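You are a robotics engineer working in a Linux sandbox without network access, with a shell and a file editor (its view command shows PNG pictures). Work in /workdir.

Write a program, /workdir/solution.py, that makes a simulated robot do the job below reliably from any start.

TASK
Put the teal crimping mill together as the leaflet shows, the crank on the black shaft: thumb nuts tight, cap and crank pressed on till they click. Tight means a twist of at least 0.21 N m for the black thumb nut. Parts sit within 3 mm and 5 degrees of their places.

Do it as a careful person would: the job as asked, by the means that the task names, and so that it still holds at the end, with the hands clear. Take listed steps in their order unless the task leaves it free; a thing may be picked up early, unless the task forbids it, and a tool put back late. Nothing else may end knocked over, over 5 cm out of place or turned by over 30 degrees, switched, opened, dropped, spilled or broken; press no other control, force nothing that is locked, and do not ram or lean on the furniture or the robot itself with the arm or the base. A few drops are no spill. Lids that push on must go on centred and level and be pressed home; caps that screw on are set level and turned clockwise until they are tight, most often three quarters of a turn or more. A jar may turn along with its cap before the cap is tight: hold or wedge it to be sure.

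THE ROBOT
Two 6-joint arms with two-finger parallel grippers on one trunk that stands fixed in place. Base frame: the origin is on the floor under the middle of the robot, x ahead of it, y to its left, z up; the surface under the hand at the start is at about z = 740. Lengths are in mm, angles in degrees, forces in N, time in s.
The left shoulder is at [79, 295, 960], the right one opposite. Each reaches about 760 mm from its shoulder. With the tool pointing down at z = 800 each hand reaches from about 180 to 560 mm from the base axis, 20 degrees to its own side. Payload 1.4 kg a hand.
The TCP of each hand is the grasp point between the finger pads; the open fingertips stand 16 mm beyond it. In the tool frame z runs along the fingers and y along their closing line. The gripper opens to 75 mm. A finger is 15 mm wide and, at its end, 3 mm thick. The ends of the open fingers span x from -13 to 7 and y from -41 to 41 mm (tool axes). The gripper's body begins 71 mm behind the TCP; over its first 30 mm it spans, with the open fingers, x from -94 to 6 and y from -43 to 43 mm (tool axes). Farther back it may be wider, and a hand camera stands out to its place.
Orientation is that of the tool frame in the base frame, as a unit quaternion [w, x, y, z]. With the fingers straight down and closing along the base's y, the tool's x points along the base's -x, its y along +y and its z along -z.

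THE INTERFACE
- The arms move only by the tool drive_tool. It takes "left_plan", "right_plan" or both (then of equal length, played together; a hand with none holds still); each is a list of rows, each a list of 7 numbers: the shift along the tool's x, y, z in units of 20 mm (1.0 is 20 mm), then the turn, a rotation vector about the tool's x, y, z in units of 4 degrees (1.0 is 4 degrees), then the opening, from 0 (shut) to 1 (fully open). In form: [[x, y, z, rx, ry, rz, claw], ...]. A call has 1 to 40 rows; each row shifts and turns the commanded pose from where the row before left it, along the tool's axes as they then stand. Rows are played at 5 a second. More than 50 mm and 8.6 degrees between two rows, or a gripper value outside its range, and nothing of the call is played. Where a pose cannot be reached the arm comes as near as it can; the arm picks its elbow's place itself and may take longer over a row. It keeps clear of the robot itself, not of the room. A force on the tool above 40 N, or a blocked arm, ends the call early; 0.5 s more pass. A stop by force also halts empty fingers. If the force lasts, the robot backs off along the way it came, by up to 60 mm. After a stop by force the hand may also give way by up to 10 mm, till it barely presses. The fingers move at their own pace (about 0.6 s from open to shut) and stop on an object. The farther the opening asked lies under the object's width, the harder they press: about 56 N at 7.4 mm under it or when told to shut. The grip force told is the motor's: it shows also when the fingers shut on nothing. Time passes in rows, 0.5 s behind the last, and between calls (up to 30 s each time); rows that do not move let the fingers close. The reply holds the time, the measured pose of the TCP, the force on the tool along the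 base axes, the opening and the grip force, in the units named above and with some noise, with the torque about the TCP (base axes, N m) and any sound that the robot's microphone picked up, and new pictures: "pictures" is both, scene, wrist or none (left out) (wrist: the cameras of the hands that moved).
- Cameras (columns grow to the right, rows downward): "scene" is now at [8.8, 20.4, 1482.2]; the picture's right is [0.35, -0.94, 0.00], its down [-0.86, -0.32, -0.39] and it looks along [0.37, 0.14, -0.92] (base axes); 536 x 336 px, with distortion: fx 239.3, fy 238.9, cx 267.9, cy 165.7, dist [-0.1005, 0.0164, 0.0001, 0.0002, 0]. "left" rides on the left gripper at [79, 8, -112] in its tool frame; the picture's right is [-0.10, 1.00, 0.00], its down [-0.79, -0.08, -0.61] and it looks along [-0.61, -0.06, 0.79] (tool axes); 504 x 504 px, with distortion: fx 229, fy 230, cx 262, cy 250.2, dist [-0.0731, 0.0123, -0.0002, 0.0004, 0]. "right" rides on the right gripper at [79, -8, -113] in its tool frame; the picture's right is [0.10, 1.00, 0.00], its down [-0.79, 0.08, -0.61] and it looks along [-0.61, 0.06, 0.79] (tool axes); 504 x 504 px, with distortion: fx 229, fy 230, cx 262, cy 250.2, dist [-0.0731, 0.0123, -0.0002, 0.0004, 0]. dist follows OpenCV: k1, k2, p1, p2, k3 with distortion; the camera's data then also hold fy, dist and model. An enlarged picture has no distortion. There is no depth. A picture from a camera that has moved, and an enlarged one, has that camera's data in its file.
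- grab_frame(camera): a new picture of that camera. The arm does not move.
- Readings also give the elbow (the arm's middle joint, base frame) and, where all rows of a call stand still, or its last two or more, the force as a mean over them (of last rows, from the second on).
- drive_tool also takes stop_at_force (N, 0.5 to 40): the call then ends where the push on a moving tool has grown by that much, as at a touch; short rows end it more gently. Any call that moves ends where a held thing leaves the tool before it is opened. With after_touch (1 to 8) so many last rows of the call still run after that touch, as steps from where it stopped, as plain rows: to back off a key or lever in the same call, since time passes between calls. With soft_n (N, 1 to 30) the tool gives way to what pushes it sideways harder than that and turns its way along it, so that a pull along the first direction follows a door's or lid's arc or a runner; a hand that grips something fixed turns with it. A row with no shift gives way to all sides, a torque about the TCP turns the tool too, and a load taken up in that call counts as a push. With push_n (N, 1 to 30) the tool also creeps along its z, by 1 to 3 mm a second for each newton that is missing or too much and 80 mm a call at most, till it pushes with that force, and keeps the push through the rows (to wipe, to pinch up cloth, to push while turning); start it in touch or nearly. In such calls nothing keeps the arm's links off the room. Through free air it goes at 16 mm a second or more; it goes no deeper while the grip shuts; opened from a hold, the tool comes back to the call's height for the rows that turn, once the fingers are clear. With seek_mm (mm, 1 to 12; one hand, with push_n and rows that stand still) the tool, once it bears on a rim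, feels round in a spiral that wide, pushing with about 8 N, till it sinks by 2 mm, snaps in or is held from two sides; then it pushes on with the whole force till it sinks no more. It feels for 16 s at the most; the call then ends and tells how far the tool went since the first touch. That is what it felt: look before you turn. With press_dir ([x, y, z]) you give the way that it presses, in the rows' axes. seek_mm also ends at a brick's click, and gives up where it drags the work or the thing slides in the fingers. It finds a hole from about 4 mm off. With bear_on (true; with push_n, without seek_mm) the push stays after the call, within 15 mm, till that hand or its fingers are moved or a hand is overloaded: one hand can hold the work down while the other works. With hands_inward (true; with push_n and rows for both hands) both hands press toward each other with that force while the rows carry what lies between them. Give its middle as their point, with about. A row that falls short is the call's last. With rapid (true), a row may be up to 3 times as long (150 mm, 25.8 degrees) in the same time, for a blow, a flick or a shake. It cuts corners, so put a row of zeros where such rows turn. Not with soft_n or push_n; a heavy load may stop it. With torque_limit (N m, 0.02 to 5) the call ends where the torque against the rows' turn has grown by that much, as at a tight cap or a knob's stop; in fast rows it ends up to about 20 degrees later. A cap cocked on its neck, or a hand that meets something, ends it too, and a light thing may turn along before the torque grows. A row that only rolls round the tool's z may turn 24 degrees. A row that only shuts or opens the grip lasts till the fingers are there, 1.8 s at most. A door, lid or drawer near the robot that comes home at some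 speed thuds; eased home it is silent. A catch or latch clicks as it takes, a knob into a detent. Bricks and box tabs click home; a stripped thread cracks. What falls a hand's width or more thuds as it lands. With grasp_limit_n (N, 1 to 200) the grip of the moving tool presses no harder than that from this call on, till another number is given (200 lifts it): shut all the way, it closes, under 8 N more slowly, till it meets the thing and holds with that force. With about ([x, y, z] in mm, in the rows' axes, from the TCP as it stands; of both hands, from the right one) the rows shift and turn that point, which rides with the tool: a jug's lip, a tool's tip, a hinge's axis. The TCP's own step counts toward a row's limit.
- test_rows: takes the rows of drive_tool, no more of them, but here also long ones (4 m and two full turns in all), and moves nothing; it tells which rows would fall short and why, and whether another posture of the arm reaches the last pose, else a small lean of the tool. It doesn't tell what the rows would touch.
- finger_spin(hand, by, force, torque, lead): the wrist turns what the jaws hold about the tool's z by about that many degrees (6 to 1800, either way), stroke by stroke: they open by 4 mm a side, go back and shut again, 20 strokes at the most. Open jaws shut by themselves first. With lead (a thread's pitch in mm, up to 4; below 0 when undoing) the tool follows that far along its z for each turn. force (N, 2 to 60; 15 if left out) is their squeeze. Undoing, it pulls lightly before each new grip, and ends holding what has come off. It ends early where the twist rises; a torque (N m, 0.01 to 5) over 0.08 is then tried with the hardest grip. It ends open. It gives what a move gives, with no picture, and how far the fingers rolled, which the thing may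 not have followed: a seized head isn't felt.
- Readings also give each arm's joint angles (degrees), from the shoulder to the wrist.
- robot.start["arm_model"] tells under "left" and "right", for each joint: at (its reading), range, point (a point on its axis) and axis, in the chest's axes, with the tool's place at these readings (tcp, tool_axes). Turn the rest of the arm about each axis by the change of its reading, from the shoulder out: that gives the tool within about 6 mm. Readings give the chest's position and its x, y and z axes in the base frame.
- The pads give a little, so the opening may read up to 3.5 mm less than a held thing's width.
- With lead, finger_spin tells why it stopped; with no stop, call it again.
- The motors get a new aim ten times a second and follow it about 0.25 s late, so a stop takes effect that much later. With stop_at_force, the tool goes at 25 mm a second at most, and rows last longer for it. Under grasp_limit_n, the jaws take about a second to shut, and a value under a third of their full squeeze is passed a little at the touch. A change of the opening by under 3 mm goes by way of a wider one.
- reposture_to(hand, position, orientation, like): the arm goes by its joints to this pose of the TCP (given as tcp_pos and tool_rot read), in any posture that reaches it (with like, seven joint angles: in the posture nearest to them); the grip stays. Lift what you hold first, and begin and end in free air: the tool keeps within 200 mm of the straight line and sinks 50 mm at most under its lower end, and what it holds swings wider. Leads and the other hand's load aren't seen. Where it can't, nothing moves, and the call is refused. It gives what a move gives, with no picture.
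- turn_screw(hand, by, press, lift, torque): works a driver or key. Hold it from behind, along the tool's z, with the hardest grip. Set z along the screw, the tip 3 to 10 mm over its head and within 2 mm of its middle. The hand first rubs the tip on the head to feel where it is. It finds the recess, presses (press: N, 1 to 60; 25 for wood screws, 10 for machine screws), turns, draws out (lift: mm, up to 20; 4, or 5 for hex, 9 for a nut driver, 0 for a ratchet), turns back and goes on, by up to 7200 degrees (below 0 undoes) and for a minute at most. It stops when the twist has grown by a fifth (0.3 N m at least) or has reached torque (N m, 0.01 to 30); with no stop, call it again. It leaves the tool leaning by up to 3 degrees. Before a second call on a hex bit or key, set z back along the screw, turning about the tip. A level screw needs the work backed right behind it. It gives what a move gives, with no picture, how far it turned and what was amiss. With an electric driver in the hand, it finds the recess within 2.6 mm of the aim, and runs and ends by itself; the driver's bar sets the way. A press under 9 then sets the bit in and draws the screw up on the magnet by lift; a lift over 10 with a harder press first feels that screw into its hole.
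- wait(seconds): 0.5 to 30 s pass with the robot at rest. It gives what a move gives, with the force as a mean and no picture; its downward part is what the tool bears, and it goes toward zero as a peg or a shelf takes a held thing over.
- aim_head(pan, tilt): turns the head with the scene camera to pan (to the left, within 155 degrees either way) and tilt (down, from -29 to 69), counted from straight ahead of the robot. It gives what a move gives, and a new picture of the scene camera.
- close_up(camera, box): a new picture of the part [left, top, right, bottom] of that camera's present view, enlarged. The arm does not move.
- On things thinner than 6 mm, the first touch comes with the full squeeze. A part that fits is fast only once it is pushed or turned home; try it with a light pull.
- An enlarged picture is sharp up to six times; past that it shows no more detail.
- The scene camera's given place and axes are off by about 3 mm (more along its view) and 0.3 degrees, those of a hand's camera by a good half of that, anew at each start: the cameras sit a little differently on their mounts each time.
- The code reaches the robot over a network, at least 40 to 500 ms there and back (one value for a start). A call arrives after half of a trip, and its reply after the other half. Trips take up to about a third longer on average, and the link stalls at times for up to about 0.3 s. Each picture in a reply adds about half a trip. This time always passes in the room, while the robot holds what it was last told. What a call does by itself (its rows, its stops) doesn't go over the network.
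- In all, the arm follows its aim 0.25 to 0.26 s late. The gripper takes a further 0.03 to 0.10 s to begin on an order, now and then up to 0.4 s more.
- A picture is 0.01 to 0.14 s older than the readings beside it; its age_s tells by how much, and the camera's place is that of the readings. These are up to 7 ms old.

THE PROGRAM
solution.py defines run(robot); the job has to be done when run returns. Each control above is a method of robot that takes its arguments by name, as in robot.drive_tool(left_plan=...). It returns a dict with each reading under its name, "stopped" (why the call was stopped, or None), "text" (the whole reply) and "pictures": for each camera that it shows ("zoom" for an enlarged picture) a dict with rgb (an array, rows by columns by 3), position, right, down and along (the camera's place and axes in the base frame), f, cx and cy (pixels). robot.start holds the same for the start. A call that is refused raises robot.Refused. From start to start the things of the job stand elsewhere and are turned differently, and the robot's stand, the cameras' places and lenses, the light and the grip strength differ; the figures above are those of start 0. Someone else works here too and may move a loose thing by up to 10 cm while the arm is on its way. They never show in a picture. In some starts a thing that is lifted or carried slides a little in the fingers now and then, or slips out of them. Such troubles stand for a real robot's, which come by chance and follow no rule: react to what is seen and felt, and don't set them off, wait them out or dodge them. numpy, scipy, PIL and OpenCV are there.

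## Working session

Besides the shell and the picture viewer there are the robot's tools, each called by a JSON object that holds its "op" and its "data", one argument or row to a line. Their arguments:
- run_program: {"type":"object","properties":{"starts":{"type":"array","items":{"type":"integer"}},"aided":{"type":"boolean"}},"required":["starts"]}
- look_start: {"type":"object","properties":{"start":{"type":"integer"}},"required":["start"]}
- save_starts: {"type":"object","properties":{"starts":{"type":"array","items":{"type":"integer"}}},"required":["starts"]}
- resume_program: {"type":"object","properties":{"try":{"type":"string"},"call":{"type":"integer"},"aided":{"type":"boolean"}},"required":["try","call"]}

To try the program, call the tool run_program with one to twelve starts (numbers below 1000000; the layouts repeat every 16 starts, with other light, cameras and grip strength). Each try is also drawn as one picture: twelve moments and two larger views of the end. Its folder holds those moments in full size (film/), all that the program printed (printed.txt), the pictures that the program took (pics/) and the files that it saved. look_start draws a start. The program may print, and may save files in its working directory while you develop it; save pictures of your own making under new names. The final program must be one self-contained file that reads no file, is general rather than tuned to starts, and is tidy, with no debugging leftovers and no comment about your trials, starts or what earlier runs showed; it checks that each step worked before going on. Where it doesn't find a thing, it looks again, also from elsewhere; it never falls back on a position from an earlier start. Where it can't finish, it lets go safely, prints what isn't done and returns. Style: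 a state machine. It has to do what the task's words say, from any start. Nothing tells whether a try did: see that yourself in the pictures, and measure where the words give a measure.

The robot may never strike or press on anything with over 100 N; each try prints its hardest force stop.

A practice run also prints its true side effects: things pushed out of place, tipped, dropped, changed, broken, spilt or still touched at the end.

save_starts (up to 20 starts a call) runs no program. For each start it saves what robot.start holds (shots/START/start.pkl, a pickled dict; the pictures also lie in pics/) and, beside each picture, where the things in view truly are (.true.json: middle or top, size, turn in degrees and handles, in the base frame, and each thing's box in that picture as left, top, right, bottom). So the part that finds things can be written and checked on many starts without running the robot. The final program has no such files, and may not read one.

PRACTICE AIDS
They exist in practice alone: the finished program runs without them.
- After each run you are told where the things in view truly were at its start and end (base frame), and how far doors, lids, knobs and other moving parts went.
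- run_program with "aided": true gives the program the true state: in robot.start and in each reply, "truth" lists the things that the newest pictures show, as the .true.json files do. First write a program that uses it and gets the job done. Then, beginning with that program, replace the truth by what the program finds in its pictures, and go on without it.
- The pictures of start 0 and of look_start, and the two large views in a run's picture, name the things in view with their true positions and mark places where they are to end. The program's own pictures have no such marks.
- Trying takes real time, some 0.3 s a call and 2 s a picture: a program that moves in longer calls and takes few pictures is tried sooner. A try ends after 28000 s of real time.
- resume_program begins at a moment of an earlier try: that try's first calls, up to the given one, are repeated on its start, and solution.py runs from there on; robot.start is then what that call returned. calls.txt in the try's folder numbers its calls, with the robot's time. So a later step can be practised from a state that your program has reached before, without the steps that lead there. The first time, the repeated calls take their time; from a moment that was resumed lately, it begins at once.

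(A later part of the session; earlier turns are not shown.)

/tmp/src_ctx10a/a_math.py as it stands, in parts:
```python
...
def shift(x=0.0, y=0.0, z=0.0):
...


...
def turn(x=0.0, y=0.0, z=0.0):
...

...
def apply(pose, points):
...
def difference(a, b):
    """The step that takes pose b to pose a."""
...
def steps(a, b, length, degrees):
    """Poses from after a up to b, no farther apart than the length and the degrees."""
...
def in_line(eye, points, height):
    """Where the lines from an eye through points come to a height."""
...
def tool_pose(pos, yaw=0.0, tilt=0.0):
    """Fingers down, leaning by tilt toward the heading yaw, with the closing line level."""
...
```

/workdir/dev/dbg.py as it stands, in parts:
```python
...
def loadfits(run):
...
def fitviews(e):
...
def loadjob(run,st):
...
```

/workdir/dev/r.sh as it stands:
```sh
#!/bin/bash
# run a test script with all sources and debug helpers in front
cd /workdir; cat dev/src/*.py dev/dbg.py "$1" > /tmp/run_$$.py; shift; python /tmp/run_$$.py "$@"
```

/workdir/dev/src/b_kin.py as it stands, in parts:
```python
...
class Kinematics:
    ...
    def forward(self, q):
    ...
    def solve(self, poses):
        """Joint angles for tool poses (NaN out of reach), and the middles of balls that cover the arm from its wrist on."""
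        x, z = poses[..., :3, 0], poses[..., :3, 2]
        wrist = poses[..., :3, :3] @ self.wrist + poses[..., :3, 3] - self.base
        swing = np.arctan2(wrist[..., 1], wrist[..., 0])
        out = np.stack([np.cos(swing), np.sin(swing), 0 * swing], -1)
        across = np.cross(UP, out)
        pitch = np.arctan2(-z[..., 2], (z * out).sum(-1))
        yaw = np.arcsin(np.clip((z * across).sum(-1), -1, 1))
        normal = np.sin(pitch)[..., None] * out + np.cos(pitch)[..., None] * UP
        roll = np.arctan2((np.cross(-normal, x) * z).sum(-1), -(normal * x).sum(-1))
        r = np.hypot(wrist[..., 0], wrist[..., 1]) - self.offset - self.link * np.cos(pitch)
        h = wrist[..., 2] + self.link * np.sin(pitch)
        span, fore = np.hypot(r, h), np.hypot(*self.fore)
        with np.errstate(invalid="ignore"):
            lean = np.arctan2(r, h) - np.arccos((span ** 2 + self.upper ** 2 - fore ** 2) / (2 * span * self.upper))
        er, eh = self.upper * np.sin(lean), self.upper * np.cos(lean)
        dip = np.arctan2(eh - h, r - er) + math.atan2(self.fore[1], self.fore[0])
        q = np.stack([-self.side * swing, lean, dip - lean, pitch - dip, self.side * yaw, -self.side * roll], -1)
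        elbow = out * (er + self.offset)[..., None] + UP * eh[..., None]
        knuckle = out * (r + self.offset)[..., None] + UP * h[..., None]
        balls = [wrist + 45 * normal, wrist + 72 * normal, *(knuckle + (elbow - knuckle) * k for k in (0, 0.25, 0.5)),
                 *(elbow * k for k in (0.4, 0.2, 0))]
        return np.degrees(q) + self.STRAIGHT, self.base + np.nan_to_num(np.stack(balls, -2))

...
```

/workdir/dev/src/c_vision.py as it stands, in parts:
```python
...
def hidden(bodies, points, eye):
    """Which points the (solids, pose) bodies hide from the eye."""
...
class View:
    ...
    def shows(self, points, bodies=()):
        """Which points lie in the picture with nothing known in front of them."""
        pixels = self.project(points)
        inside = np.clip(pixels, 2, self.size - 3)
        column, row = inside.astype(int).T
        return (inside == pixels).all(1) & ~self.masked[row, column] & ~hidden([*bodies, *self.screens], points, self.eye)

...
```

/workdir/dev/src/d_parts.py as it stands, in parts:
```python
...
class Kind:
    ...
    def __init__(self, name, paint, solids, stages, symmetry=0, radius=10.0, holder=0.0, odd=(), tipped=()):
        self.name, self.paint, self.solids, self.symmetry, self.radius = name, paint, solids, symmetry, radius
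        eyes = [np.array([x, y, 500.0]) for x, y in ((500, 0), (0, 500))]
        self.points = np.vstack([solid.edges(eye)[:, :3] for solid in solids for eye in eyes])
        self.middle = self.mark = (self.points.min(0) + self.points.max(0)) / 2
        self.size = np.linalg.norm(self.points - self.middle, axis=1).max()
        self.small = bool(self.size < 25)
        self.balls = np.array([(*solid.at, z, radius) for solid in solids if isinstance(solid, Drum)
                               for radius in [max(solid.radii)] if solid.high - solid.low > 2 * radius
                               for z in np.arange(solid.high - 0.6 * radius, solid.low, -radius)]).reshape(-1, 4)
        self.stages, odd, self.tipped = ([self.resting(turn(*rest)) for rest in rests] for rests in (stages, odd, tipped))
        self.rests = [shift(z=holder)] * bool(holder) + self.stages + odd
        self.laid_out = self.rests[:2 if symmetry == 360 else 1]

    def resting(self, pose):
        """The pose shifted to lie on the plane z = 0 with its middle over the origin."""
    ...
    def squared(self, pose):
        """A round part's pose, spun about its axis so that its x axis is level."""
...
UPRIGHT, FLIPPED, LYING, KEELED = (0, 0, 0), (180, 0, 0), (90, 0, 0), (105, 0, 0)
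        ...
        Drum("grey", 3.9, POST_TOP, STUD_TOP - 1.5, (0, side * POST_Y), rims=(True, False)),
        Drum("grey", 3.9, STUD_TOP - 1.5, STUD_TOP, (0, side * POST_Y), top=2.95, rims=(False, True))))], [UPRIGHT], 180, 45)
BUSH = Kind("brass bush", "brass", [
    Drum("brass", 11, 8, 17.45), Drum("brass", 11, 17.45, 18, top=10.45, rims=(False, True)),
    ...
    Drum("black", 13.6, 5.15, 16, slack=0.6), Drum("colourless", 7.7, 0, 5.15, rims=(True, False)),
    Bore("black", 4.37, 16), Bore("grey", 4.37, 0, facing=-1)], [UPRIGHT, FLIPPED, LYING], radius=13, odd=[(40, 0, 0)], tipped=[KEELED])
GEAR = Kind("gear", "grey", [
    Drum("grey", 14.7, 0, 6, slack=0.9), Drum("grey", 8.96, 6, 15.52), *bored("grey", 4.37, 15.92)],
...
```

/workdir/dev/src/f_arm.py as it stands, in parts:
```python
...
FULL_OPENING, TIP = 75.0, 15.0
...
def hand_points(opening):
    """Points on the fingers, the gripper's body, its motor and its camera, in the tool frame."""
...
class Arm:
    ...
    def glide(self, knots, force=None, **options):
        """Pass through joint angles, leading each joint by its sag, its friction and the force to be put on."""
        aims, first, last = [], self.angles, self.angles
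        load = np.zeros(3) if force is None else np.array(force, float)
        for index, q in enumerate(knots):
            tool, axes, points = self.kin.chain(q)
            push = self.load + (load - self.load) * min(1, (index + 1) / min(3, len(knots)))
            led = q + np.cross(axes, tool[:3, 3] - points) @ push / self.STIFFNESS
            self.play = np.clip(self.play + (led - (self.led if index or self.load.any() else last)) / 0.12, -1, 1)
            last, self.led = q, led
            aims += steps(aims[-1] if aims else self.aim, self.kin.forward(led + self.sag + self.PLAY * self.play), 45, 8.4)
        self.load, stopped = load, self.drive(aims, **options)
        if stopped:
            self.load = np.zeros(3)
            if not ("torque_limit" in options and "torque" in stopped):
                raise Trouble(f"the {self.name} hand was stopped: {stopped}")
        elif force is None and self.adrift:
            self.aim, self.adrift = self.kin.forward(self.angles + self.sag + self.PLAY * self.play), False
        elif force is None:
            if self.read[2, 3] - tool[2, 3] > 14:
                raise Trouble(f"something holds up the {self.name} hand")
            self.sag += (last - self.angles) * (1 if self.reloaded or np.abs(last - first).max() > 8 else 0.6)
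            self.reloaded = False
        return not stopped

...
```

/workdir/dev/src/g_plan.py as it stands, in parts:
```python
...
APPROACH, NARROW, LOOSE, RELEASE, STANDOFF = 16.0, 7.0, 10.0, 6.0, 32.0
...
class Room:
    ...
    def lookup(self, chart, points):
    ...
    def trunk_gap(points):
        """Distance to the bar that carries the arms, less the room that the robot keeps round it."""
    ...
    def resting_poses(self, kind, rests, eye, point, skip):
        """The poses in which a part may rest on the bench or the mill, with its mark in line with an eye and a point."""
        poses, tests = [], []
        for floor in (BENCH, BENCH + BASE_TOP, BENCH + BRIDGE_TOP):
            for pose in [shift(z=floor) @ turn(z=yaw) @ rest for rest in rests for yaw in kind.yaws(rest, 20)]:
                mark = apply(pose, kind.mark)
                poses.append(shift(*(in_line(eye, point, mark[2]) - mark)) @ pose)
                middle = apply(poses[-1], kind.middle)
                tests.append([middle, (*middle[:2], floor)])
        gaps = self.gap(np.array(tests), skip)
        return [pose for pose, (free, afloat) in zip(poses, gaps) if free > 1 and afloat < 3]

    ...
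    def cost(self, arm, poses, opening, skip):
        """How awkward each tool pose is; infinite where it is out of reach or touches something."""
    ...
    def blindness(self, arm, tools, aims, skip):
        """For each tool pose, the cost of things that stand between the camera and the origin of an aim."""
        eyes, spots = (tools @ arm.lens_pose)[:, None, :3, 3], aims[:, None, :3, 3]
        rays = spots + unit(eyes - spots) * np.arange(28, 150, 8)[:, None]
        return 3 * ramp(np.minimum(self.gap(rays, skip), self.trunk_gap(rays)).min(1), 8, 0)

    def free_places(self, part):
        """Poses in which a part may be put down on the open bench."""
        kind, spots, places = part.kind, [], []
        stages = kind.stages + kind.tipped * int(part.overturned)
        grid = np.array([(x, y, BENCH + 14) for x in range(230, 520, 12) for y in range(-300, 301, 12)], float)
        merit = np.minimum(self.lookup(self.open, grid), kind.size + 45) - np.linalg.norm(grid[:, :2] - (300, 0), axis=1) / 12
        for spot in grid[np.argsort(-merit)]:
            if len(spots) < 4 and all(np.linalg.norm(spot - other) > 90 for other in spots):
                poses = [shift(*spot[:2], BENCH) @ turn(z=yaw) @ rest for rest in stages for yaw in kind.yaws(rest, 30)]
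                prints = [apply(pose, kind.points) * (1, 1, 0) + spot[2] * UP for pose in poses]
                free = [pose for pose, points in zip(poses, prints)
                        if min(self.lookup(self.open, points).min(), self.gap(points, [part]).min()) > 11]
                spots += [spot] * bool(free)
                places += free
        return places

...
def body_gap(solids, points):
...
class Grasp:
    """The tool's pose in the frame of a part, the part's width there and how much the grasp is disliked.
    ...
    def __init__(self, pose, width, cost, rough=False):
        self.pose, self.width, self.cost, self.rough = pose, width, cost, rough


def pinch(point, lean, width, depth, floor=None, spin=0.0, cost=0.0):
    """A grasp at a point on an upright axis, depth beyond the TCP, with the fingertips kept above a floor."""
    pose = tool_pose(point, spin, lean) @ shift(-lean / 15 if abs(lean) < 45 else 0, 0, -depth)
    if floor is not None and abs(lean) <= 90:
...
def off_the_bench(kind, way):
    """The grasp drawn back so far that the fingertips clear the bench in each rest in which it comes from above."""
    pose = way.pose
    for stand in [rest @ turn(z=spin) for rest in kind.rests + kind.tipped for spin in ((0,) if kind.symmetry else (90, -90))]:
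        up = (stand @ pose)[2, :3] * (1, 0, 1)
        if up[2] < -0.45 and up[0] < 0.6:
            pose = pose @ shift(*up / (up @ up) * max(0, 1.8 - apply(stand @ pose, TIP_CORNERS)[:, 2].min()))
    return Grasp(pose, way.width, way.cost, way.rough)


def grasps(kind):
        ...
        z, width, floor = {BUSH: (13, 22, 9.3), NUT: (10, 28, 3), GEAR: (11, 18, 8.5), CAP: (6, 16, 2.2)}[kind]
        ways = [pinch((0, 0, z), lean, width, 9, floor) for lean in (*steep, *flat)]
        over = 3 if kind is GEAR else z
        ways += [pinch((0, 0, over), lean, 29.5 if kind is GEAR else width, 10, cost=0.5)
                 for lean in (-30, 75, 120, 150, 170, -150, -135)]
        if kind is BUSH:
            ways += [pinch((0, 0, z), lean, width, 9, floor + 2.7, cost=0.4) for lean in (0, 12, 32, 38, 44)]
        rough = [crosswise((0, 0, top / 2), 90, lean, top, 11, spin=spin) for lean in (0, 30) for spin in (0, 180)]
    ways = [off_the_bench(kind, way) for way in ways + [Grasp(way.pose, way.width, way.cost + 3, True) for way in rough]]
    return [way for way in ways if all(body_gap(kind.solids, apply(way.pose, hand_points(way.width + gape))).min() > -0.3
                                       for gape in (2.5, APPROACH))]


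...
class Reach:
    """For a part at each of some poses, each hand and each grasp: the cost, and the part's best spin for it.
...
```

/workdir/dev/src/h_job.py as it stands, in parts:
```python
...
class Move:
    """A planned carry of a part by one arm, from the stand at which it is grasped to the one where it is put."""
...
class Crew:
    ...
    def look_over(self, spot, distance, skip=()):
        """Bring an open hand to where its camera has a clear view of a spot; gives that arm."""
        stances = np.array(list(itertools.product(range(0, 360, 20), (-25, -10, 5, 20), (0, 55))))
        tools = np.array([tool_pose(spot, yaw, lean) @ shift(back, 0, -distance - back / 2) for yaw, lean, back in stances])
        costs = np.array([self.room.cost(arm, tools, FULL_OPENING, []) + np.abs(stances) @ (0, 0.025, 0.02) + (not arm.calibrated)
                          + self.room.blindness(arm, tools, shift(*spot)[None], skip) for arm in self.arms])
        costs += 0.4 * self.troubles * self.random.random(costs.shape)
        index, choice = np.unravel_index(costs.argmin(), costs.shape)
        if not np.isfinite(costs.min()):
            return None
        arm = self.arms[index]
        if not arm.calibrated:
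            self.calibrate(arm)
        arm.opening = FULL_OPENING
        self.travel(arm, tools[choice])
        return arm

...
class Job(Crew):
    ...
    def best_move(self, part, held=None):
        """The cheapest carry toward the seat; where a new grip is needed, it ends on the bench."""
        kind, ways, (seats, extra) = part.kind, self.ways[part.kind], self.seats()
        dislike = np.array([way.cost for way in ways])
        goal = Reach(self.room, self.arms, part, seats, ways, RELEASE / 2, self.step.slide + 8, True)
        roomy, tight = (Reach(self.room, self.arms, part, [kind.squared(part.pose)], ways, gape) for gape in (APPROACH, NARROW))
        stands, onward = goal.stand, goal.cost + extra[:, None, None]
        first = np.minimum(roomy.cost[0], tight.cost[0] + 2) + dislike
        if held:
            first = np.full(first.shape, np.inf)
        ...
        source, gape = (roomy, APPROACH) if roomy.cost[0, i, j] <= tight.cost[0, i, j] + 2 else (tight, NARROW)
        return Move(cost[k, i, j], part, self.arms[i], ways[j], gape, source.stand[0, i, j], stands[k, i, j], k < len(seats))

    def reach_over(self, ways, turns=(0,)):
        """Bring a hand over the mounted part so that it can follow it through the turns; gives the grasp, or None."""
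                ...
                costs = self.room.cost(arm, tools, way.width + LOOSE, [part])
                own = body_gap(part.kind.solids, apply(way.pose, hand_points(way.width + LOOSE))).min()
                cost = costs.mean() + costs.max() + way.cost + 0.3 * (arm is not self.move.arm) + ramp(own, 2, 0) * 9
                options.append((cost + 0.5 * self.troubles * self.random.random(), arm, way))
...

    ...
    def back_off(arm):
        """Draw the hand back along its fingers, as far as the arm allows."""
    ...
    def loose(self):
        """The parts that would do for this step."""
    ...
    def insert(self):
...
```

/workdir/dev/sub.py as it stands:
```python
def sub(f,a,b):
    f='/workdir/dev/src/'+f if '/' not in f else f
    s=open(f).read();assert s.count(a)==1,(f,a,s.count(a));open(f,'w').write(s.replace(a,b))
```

```bash
cd /workdir; python - <<'E'
import sys;sys.path.insert(0,'/workdir/dev')
from sub import sub
sub('b_kin.py','"""Joint angles for tool poses (NaN out of reach), and the middles of balls that cover the arm from its wrist on."""','"""Joint angles for tool poses (NaN out of reach), and the middles of balls that cover the arm."""')
sub('c_vision.py','''        return (inside == pixels).all(1) & ~self.masked[row, column] & ~hidden([*bodies, *self.screens], points, self.eye)''',
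'''        covered = self.masked[row, column] | hidden([*bodies, *self.screens], points, self.eye)
        return (inside == pixels).all(1) & ~covered''')
sub('d_parts.py','''        self.stages, odd, self.tipped = ([self.resting(turn(*rest)) for rest in rests] for rests in (stages, odd, tipped))''',
'''        self.stages, odd, self.tipped = ([self.resting(turn(*rest)) for rest in rests]
                                         for rests in (stages, odd, tipped))''')
sub('d_parts.py','''top=2.95, rims=(False, True))))], [UPRIGHT], 180, 45)''','''top=2.95, rims=(False, True))))],
    [UPRIGHT], 180, 45)''')
sub('d_parts.py','''facing=-1)], [UPRIGHT, FLIPPED, LYING], radius=13, odd''','''facing=-1)],
    [UPRIGHT, FLIPPED, LYING], radius=13, odd''')
sub('f_arm.py','''            aims += steps(aims[-1] if aims else self.aim, self.kin.forward(led + self.sag + self.PLAY * self.play), 45, 8.4)''',
'''            aim = self.kin.forward(led + self.sag + self.PLAY * self.play)
            aims += steps(aims[-1] if aims else self.aim, aim, 45, 8.4)''')
sub('g_plan.py','''"""The poses in which a part may rest on the bench or the mill, with its mark in line with an eye and a point."""''','''"""How a part may rest on the bench or the mill, with its mark in line with an eye and a point."""''')
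sub('g_plan.py','''        merit = np.minimum(self.lookup(self.open, grid), kind.size + 45) - np.linalg.norm(grid[:, :2] - (300, 0), axis=1) / 12
''','''        merit = np.minimum(self.lookup(self.open, grid), kind.size + 45)
        merit = merit - np.linalg.norm(grid[:, :2] - (300, 0), axis=1) / 12
''')
sub('g_plan.py','''    pose = way.pose
    for stand in [rest @ turn(z=spin) for rest in kind.rests + kind.tipped for spin in ((0,) if kind.symmetry else (90, -90))]:
''','''    pose, spins = way.pose, (0,) if kind.symmetry else (90, -90)
    for stand in [rest @ turn(z=spin) for rest in kind.rests + kind.tipped for spin in spins]:
''')
sub('g_plan.py','''    ways = [off_the_bench(kind, way) for way in ways + [Grasp(way.pose, way.width, way.cost + 3, True) for way in rough]]
    return [way for way in ways if all(body_gap(kind.solids, apply(way.pose, hand_points(way.width + gape))).min() > -0.3
                                       for gape in (2.5, APPROACH))]
''','''    ways += [Grasp(way.pose, way.width, way.cost + 3, True) for way in rough]
    ways = [off_the_bench(kind, way) for way in ways]
    return [way for way in ways if min(way.gap(kind, 2.5), way.gap(kind, APPROACH)) > -0.3]
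''')
sub('g_plan.py','''        self.pose, self.width, self.cost, self.rough = pose, width, cost, rough
''','''        self.pose, self.width, self.cost, self.rough = pose, width, cost, rough

    def gap(self, kind, gape):
        """The room between the part and the hand, whose fingers stand wider than the part by gape."""
        return body_gap(kind.solids, apply(self.pose, hand_points(self.width + gape))).min()
''')
sub('h_job.py','''                own = body_gap(part.kind.solids, apply(way.pose, hand_points(way.width + LOOSE))).min()
''','''                own = way.gap(part.kind, LOOSE)
''')
sub('h_job.py','''        tools = np.array([tool_pose(spot, yaw, lean) @ shift(back, 0, -distance - back / 2) for yaw, lean, back in stances])
        costs = np.array([self.room.cost(arm, tools, FULL_OPENING, []) + np.abs(stances) @ (0, 0.025, 0.02) + (not arm.calibrated)
                          + self.room.blindness(arm, tools, shift(*spot)[None], skip) for arm in self.arms])
        costs += 0.4 * self.troubles * self.random.random(costs.shape)
''','''        tools = np.array([tool_pose(spot, yaw, lean) @ shift(back, 0, -distance - back / 2)
                          for yaw, lean, back in stances])
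        costs = np.array([self.room.cost(arm, tools, FULL_OPENING, []) + (not arm.calibrated)
                          + self.room.blindness(arm, tools, shift(*spot)[None], skip) for arm in self.arms])
        costs += np.abs(stances) @ (0, 0.025, 0.02) + 0.4 * self.troubles * self.random.random(costs.shape)
''')
sub('h_job.py','''        roomy, tight = (Reach(self.room, self.arms, part, [kind.squared(part.pose)], ways, gape) for gape in (APPROACH, NARROW))
''','''        roomy, tight = (Reach(self.room, self.arms, part, [kind.squared(part.pose)], ways, gape)
                        for gape in (APPROACH, NARROW))
''')
sub('h_job.py','''        return Move(cost[k, i, j], part, self.arms[i], ways[j], gape, source.stand[0, i, j], stands[k, i, j], k < len(seats))
''','''        return Move(cost[k, i, j], part, self.arms[i], ways[j], gape,
                    source.stand[0, i, j], stands[k, i, j], k < len(seats))
''')
E
grep -nE '^.{121,}$' dev/src/*.py | grep -v 'say(' | cut -c1-100; export OMP_NUM_THREADS=1 OPENBLAS_NUM_THREADS=1
cat > /tmp/t3.py <<'E'
j=loadjob('039_start108','528_examine');j.travel=lambda a,t:print(a.name,t[:3,3],(t@a.lens_pose)[:3,3])
p=next(p for p in j.loose() if p.glimpsed_from is not None);print(p.middle)
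j.look_over(p.middle,45+p.kind.size/2,[p])
j=loadjob('039_start105','613_recover');a=j.arms[1];a.line=lambda p,pace:print(difference(p,a.pose));j.back_off(a)
E
dev/r.sh /tmp/t3.py; dev/r.sh dev/t_plan.py 5; dev/dbgmk.sh && echo built
```

```text
[218.79  60.31 748.03]
right [215.22  57.32 801.29] [152.09  -5.61 905.89]
[0. 0. 0. 0. 0. 0.]
5 1s mill[478.  89.] bra:l38/1.3 bra:l32/1.4 sil:r60/1.6 bla:l12/0.0 bri:r12/7.9> bri:l32/2.0 thu:l0/0.2 thu:r32/0.7 gea:l12/0.0 gea:l32/3.0 sha:l12/0.6 cra:r75/3.7 w18 yaw-165 37s
built
```

```bash
cd /workdir; export OMP_NUM_THREADS=1 OPENBLAS_NUM_THREADS=1; cat > /tmp/t3.py <<'E'
F={e['id']:e for e in loadfits('runs/039_start108')}
for k in ('531_7','603_7','632_11'):
    e=F[k];v=fitviews(e)[0];p=apply(e['fit'],(0,0,6));print(k,v.eye,p,in_line(v.eye,p,845),in_line(v.eye,p,820))
E
dev/r.sh /tmp/t3.py
```

```text
531_7 [131.69 102.27 902.93] [227.64  68.06 762.99] [171.41  88.11 845.  ] [188.55  82.   820.  ]
603_7 [132.23  17.93 905.14] [226.93  62.83 761.52] [171.89  36.73 845.  ] [188.37  44.55 820.  ]
632_11 [135.07  99.05 901.83] [219.43  75.97 767.79] [170.84  89.26 845.  ] [186.57  84.96 820.  ]
```

```bash
cd /workdir; python - <<'E'
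import sys;sys.path.insert(0,'/workdir/dev')
from sub import sub
sub('g_plan.py','self.trunk_gap(rays)).min(1)','self.trunk_gap(rays) - 7).min(1)')
E
export OMP_NUM_THREADS=1 OPENBLAS_NUM_THREADS=1; (dev/r.sh dev/t_plan.py 12 & dev/r.sh dev/t_plan.py 6; wait); dev/dbgmk.sh && cp -r dev/src /tmp/src_ctx10b
```

```text
6 1s mill[377. -58.] bra:l0/0.7 bra:l25/4.2 sil:l60/3.2 bla:l22/0.1 bri:r32/2.7 thu:l0/0.2 thu:l32/0.7 gea:l12/0.0 gea:r12/1.2 sha:l22/0.7 cra:l90/8.1> w5 yaw-90 cra:l90/2.8 w5 yaw-30 35s
12 1s mill[377.  40.] bra:l0/0.7 bra:l12/2.5 sil:l60/1.9 bla:l12/0.0 bri:r32/3.1 thu:l0/0.2 thu:l0/0.2 gea:r12/0.4 gea:l0/0.5 sha:l12/0.6 cra:l90/11.1> w5 yaw60 cra:l90/4.5 w18 yaw-0 37s
```

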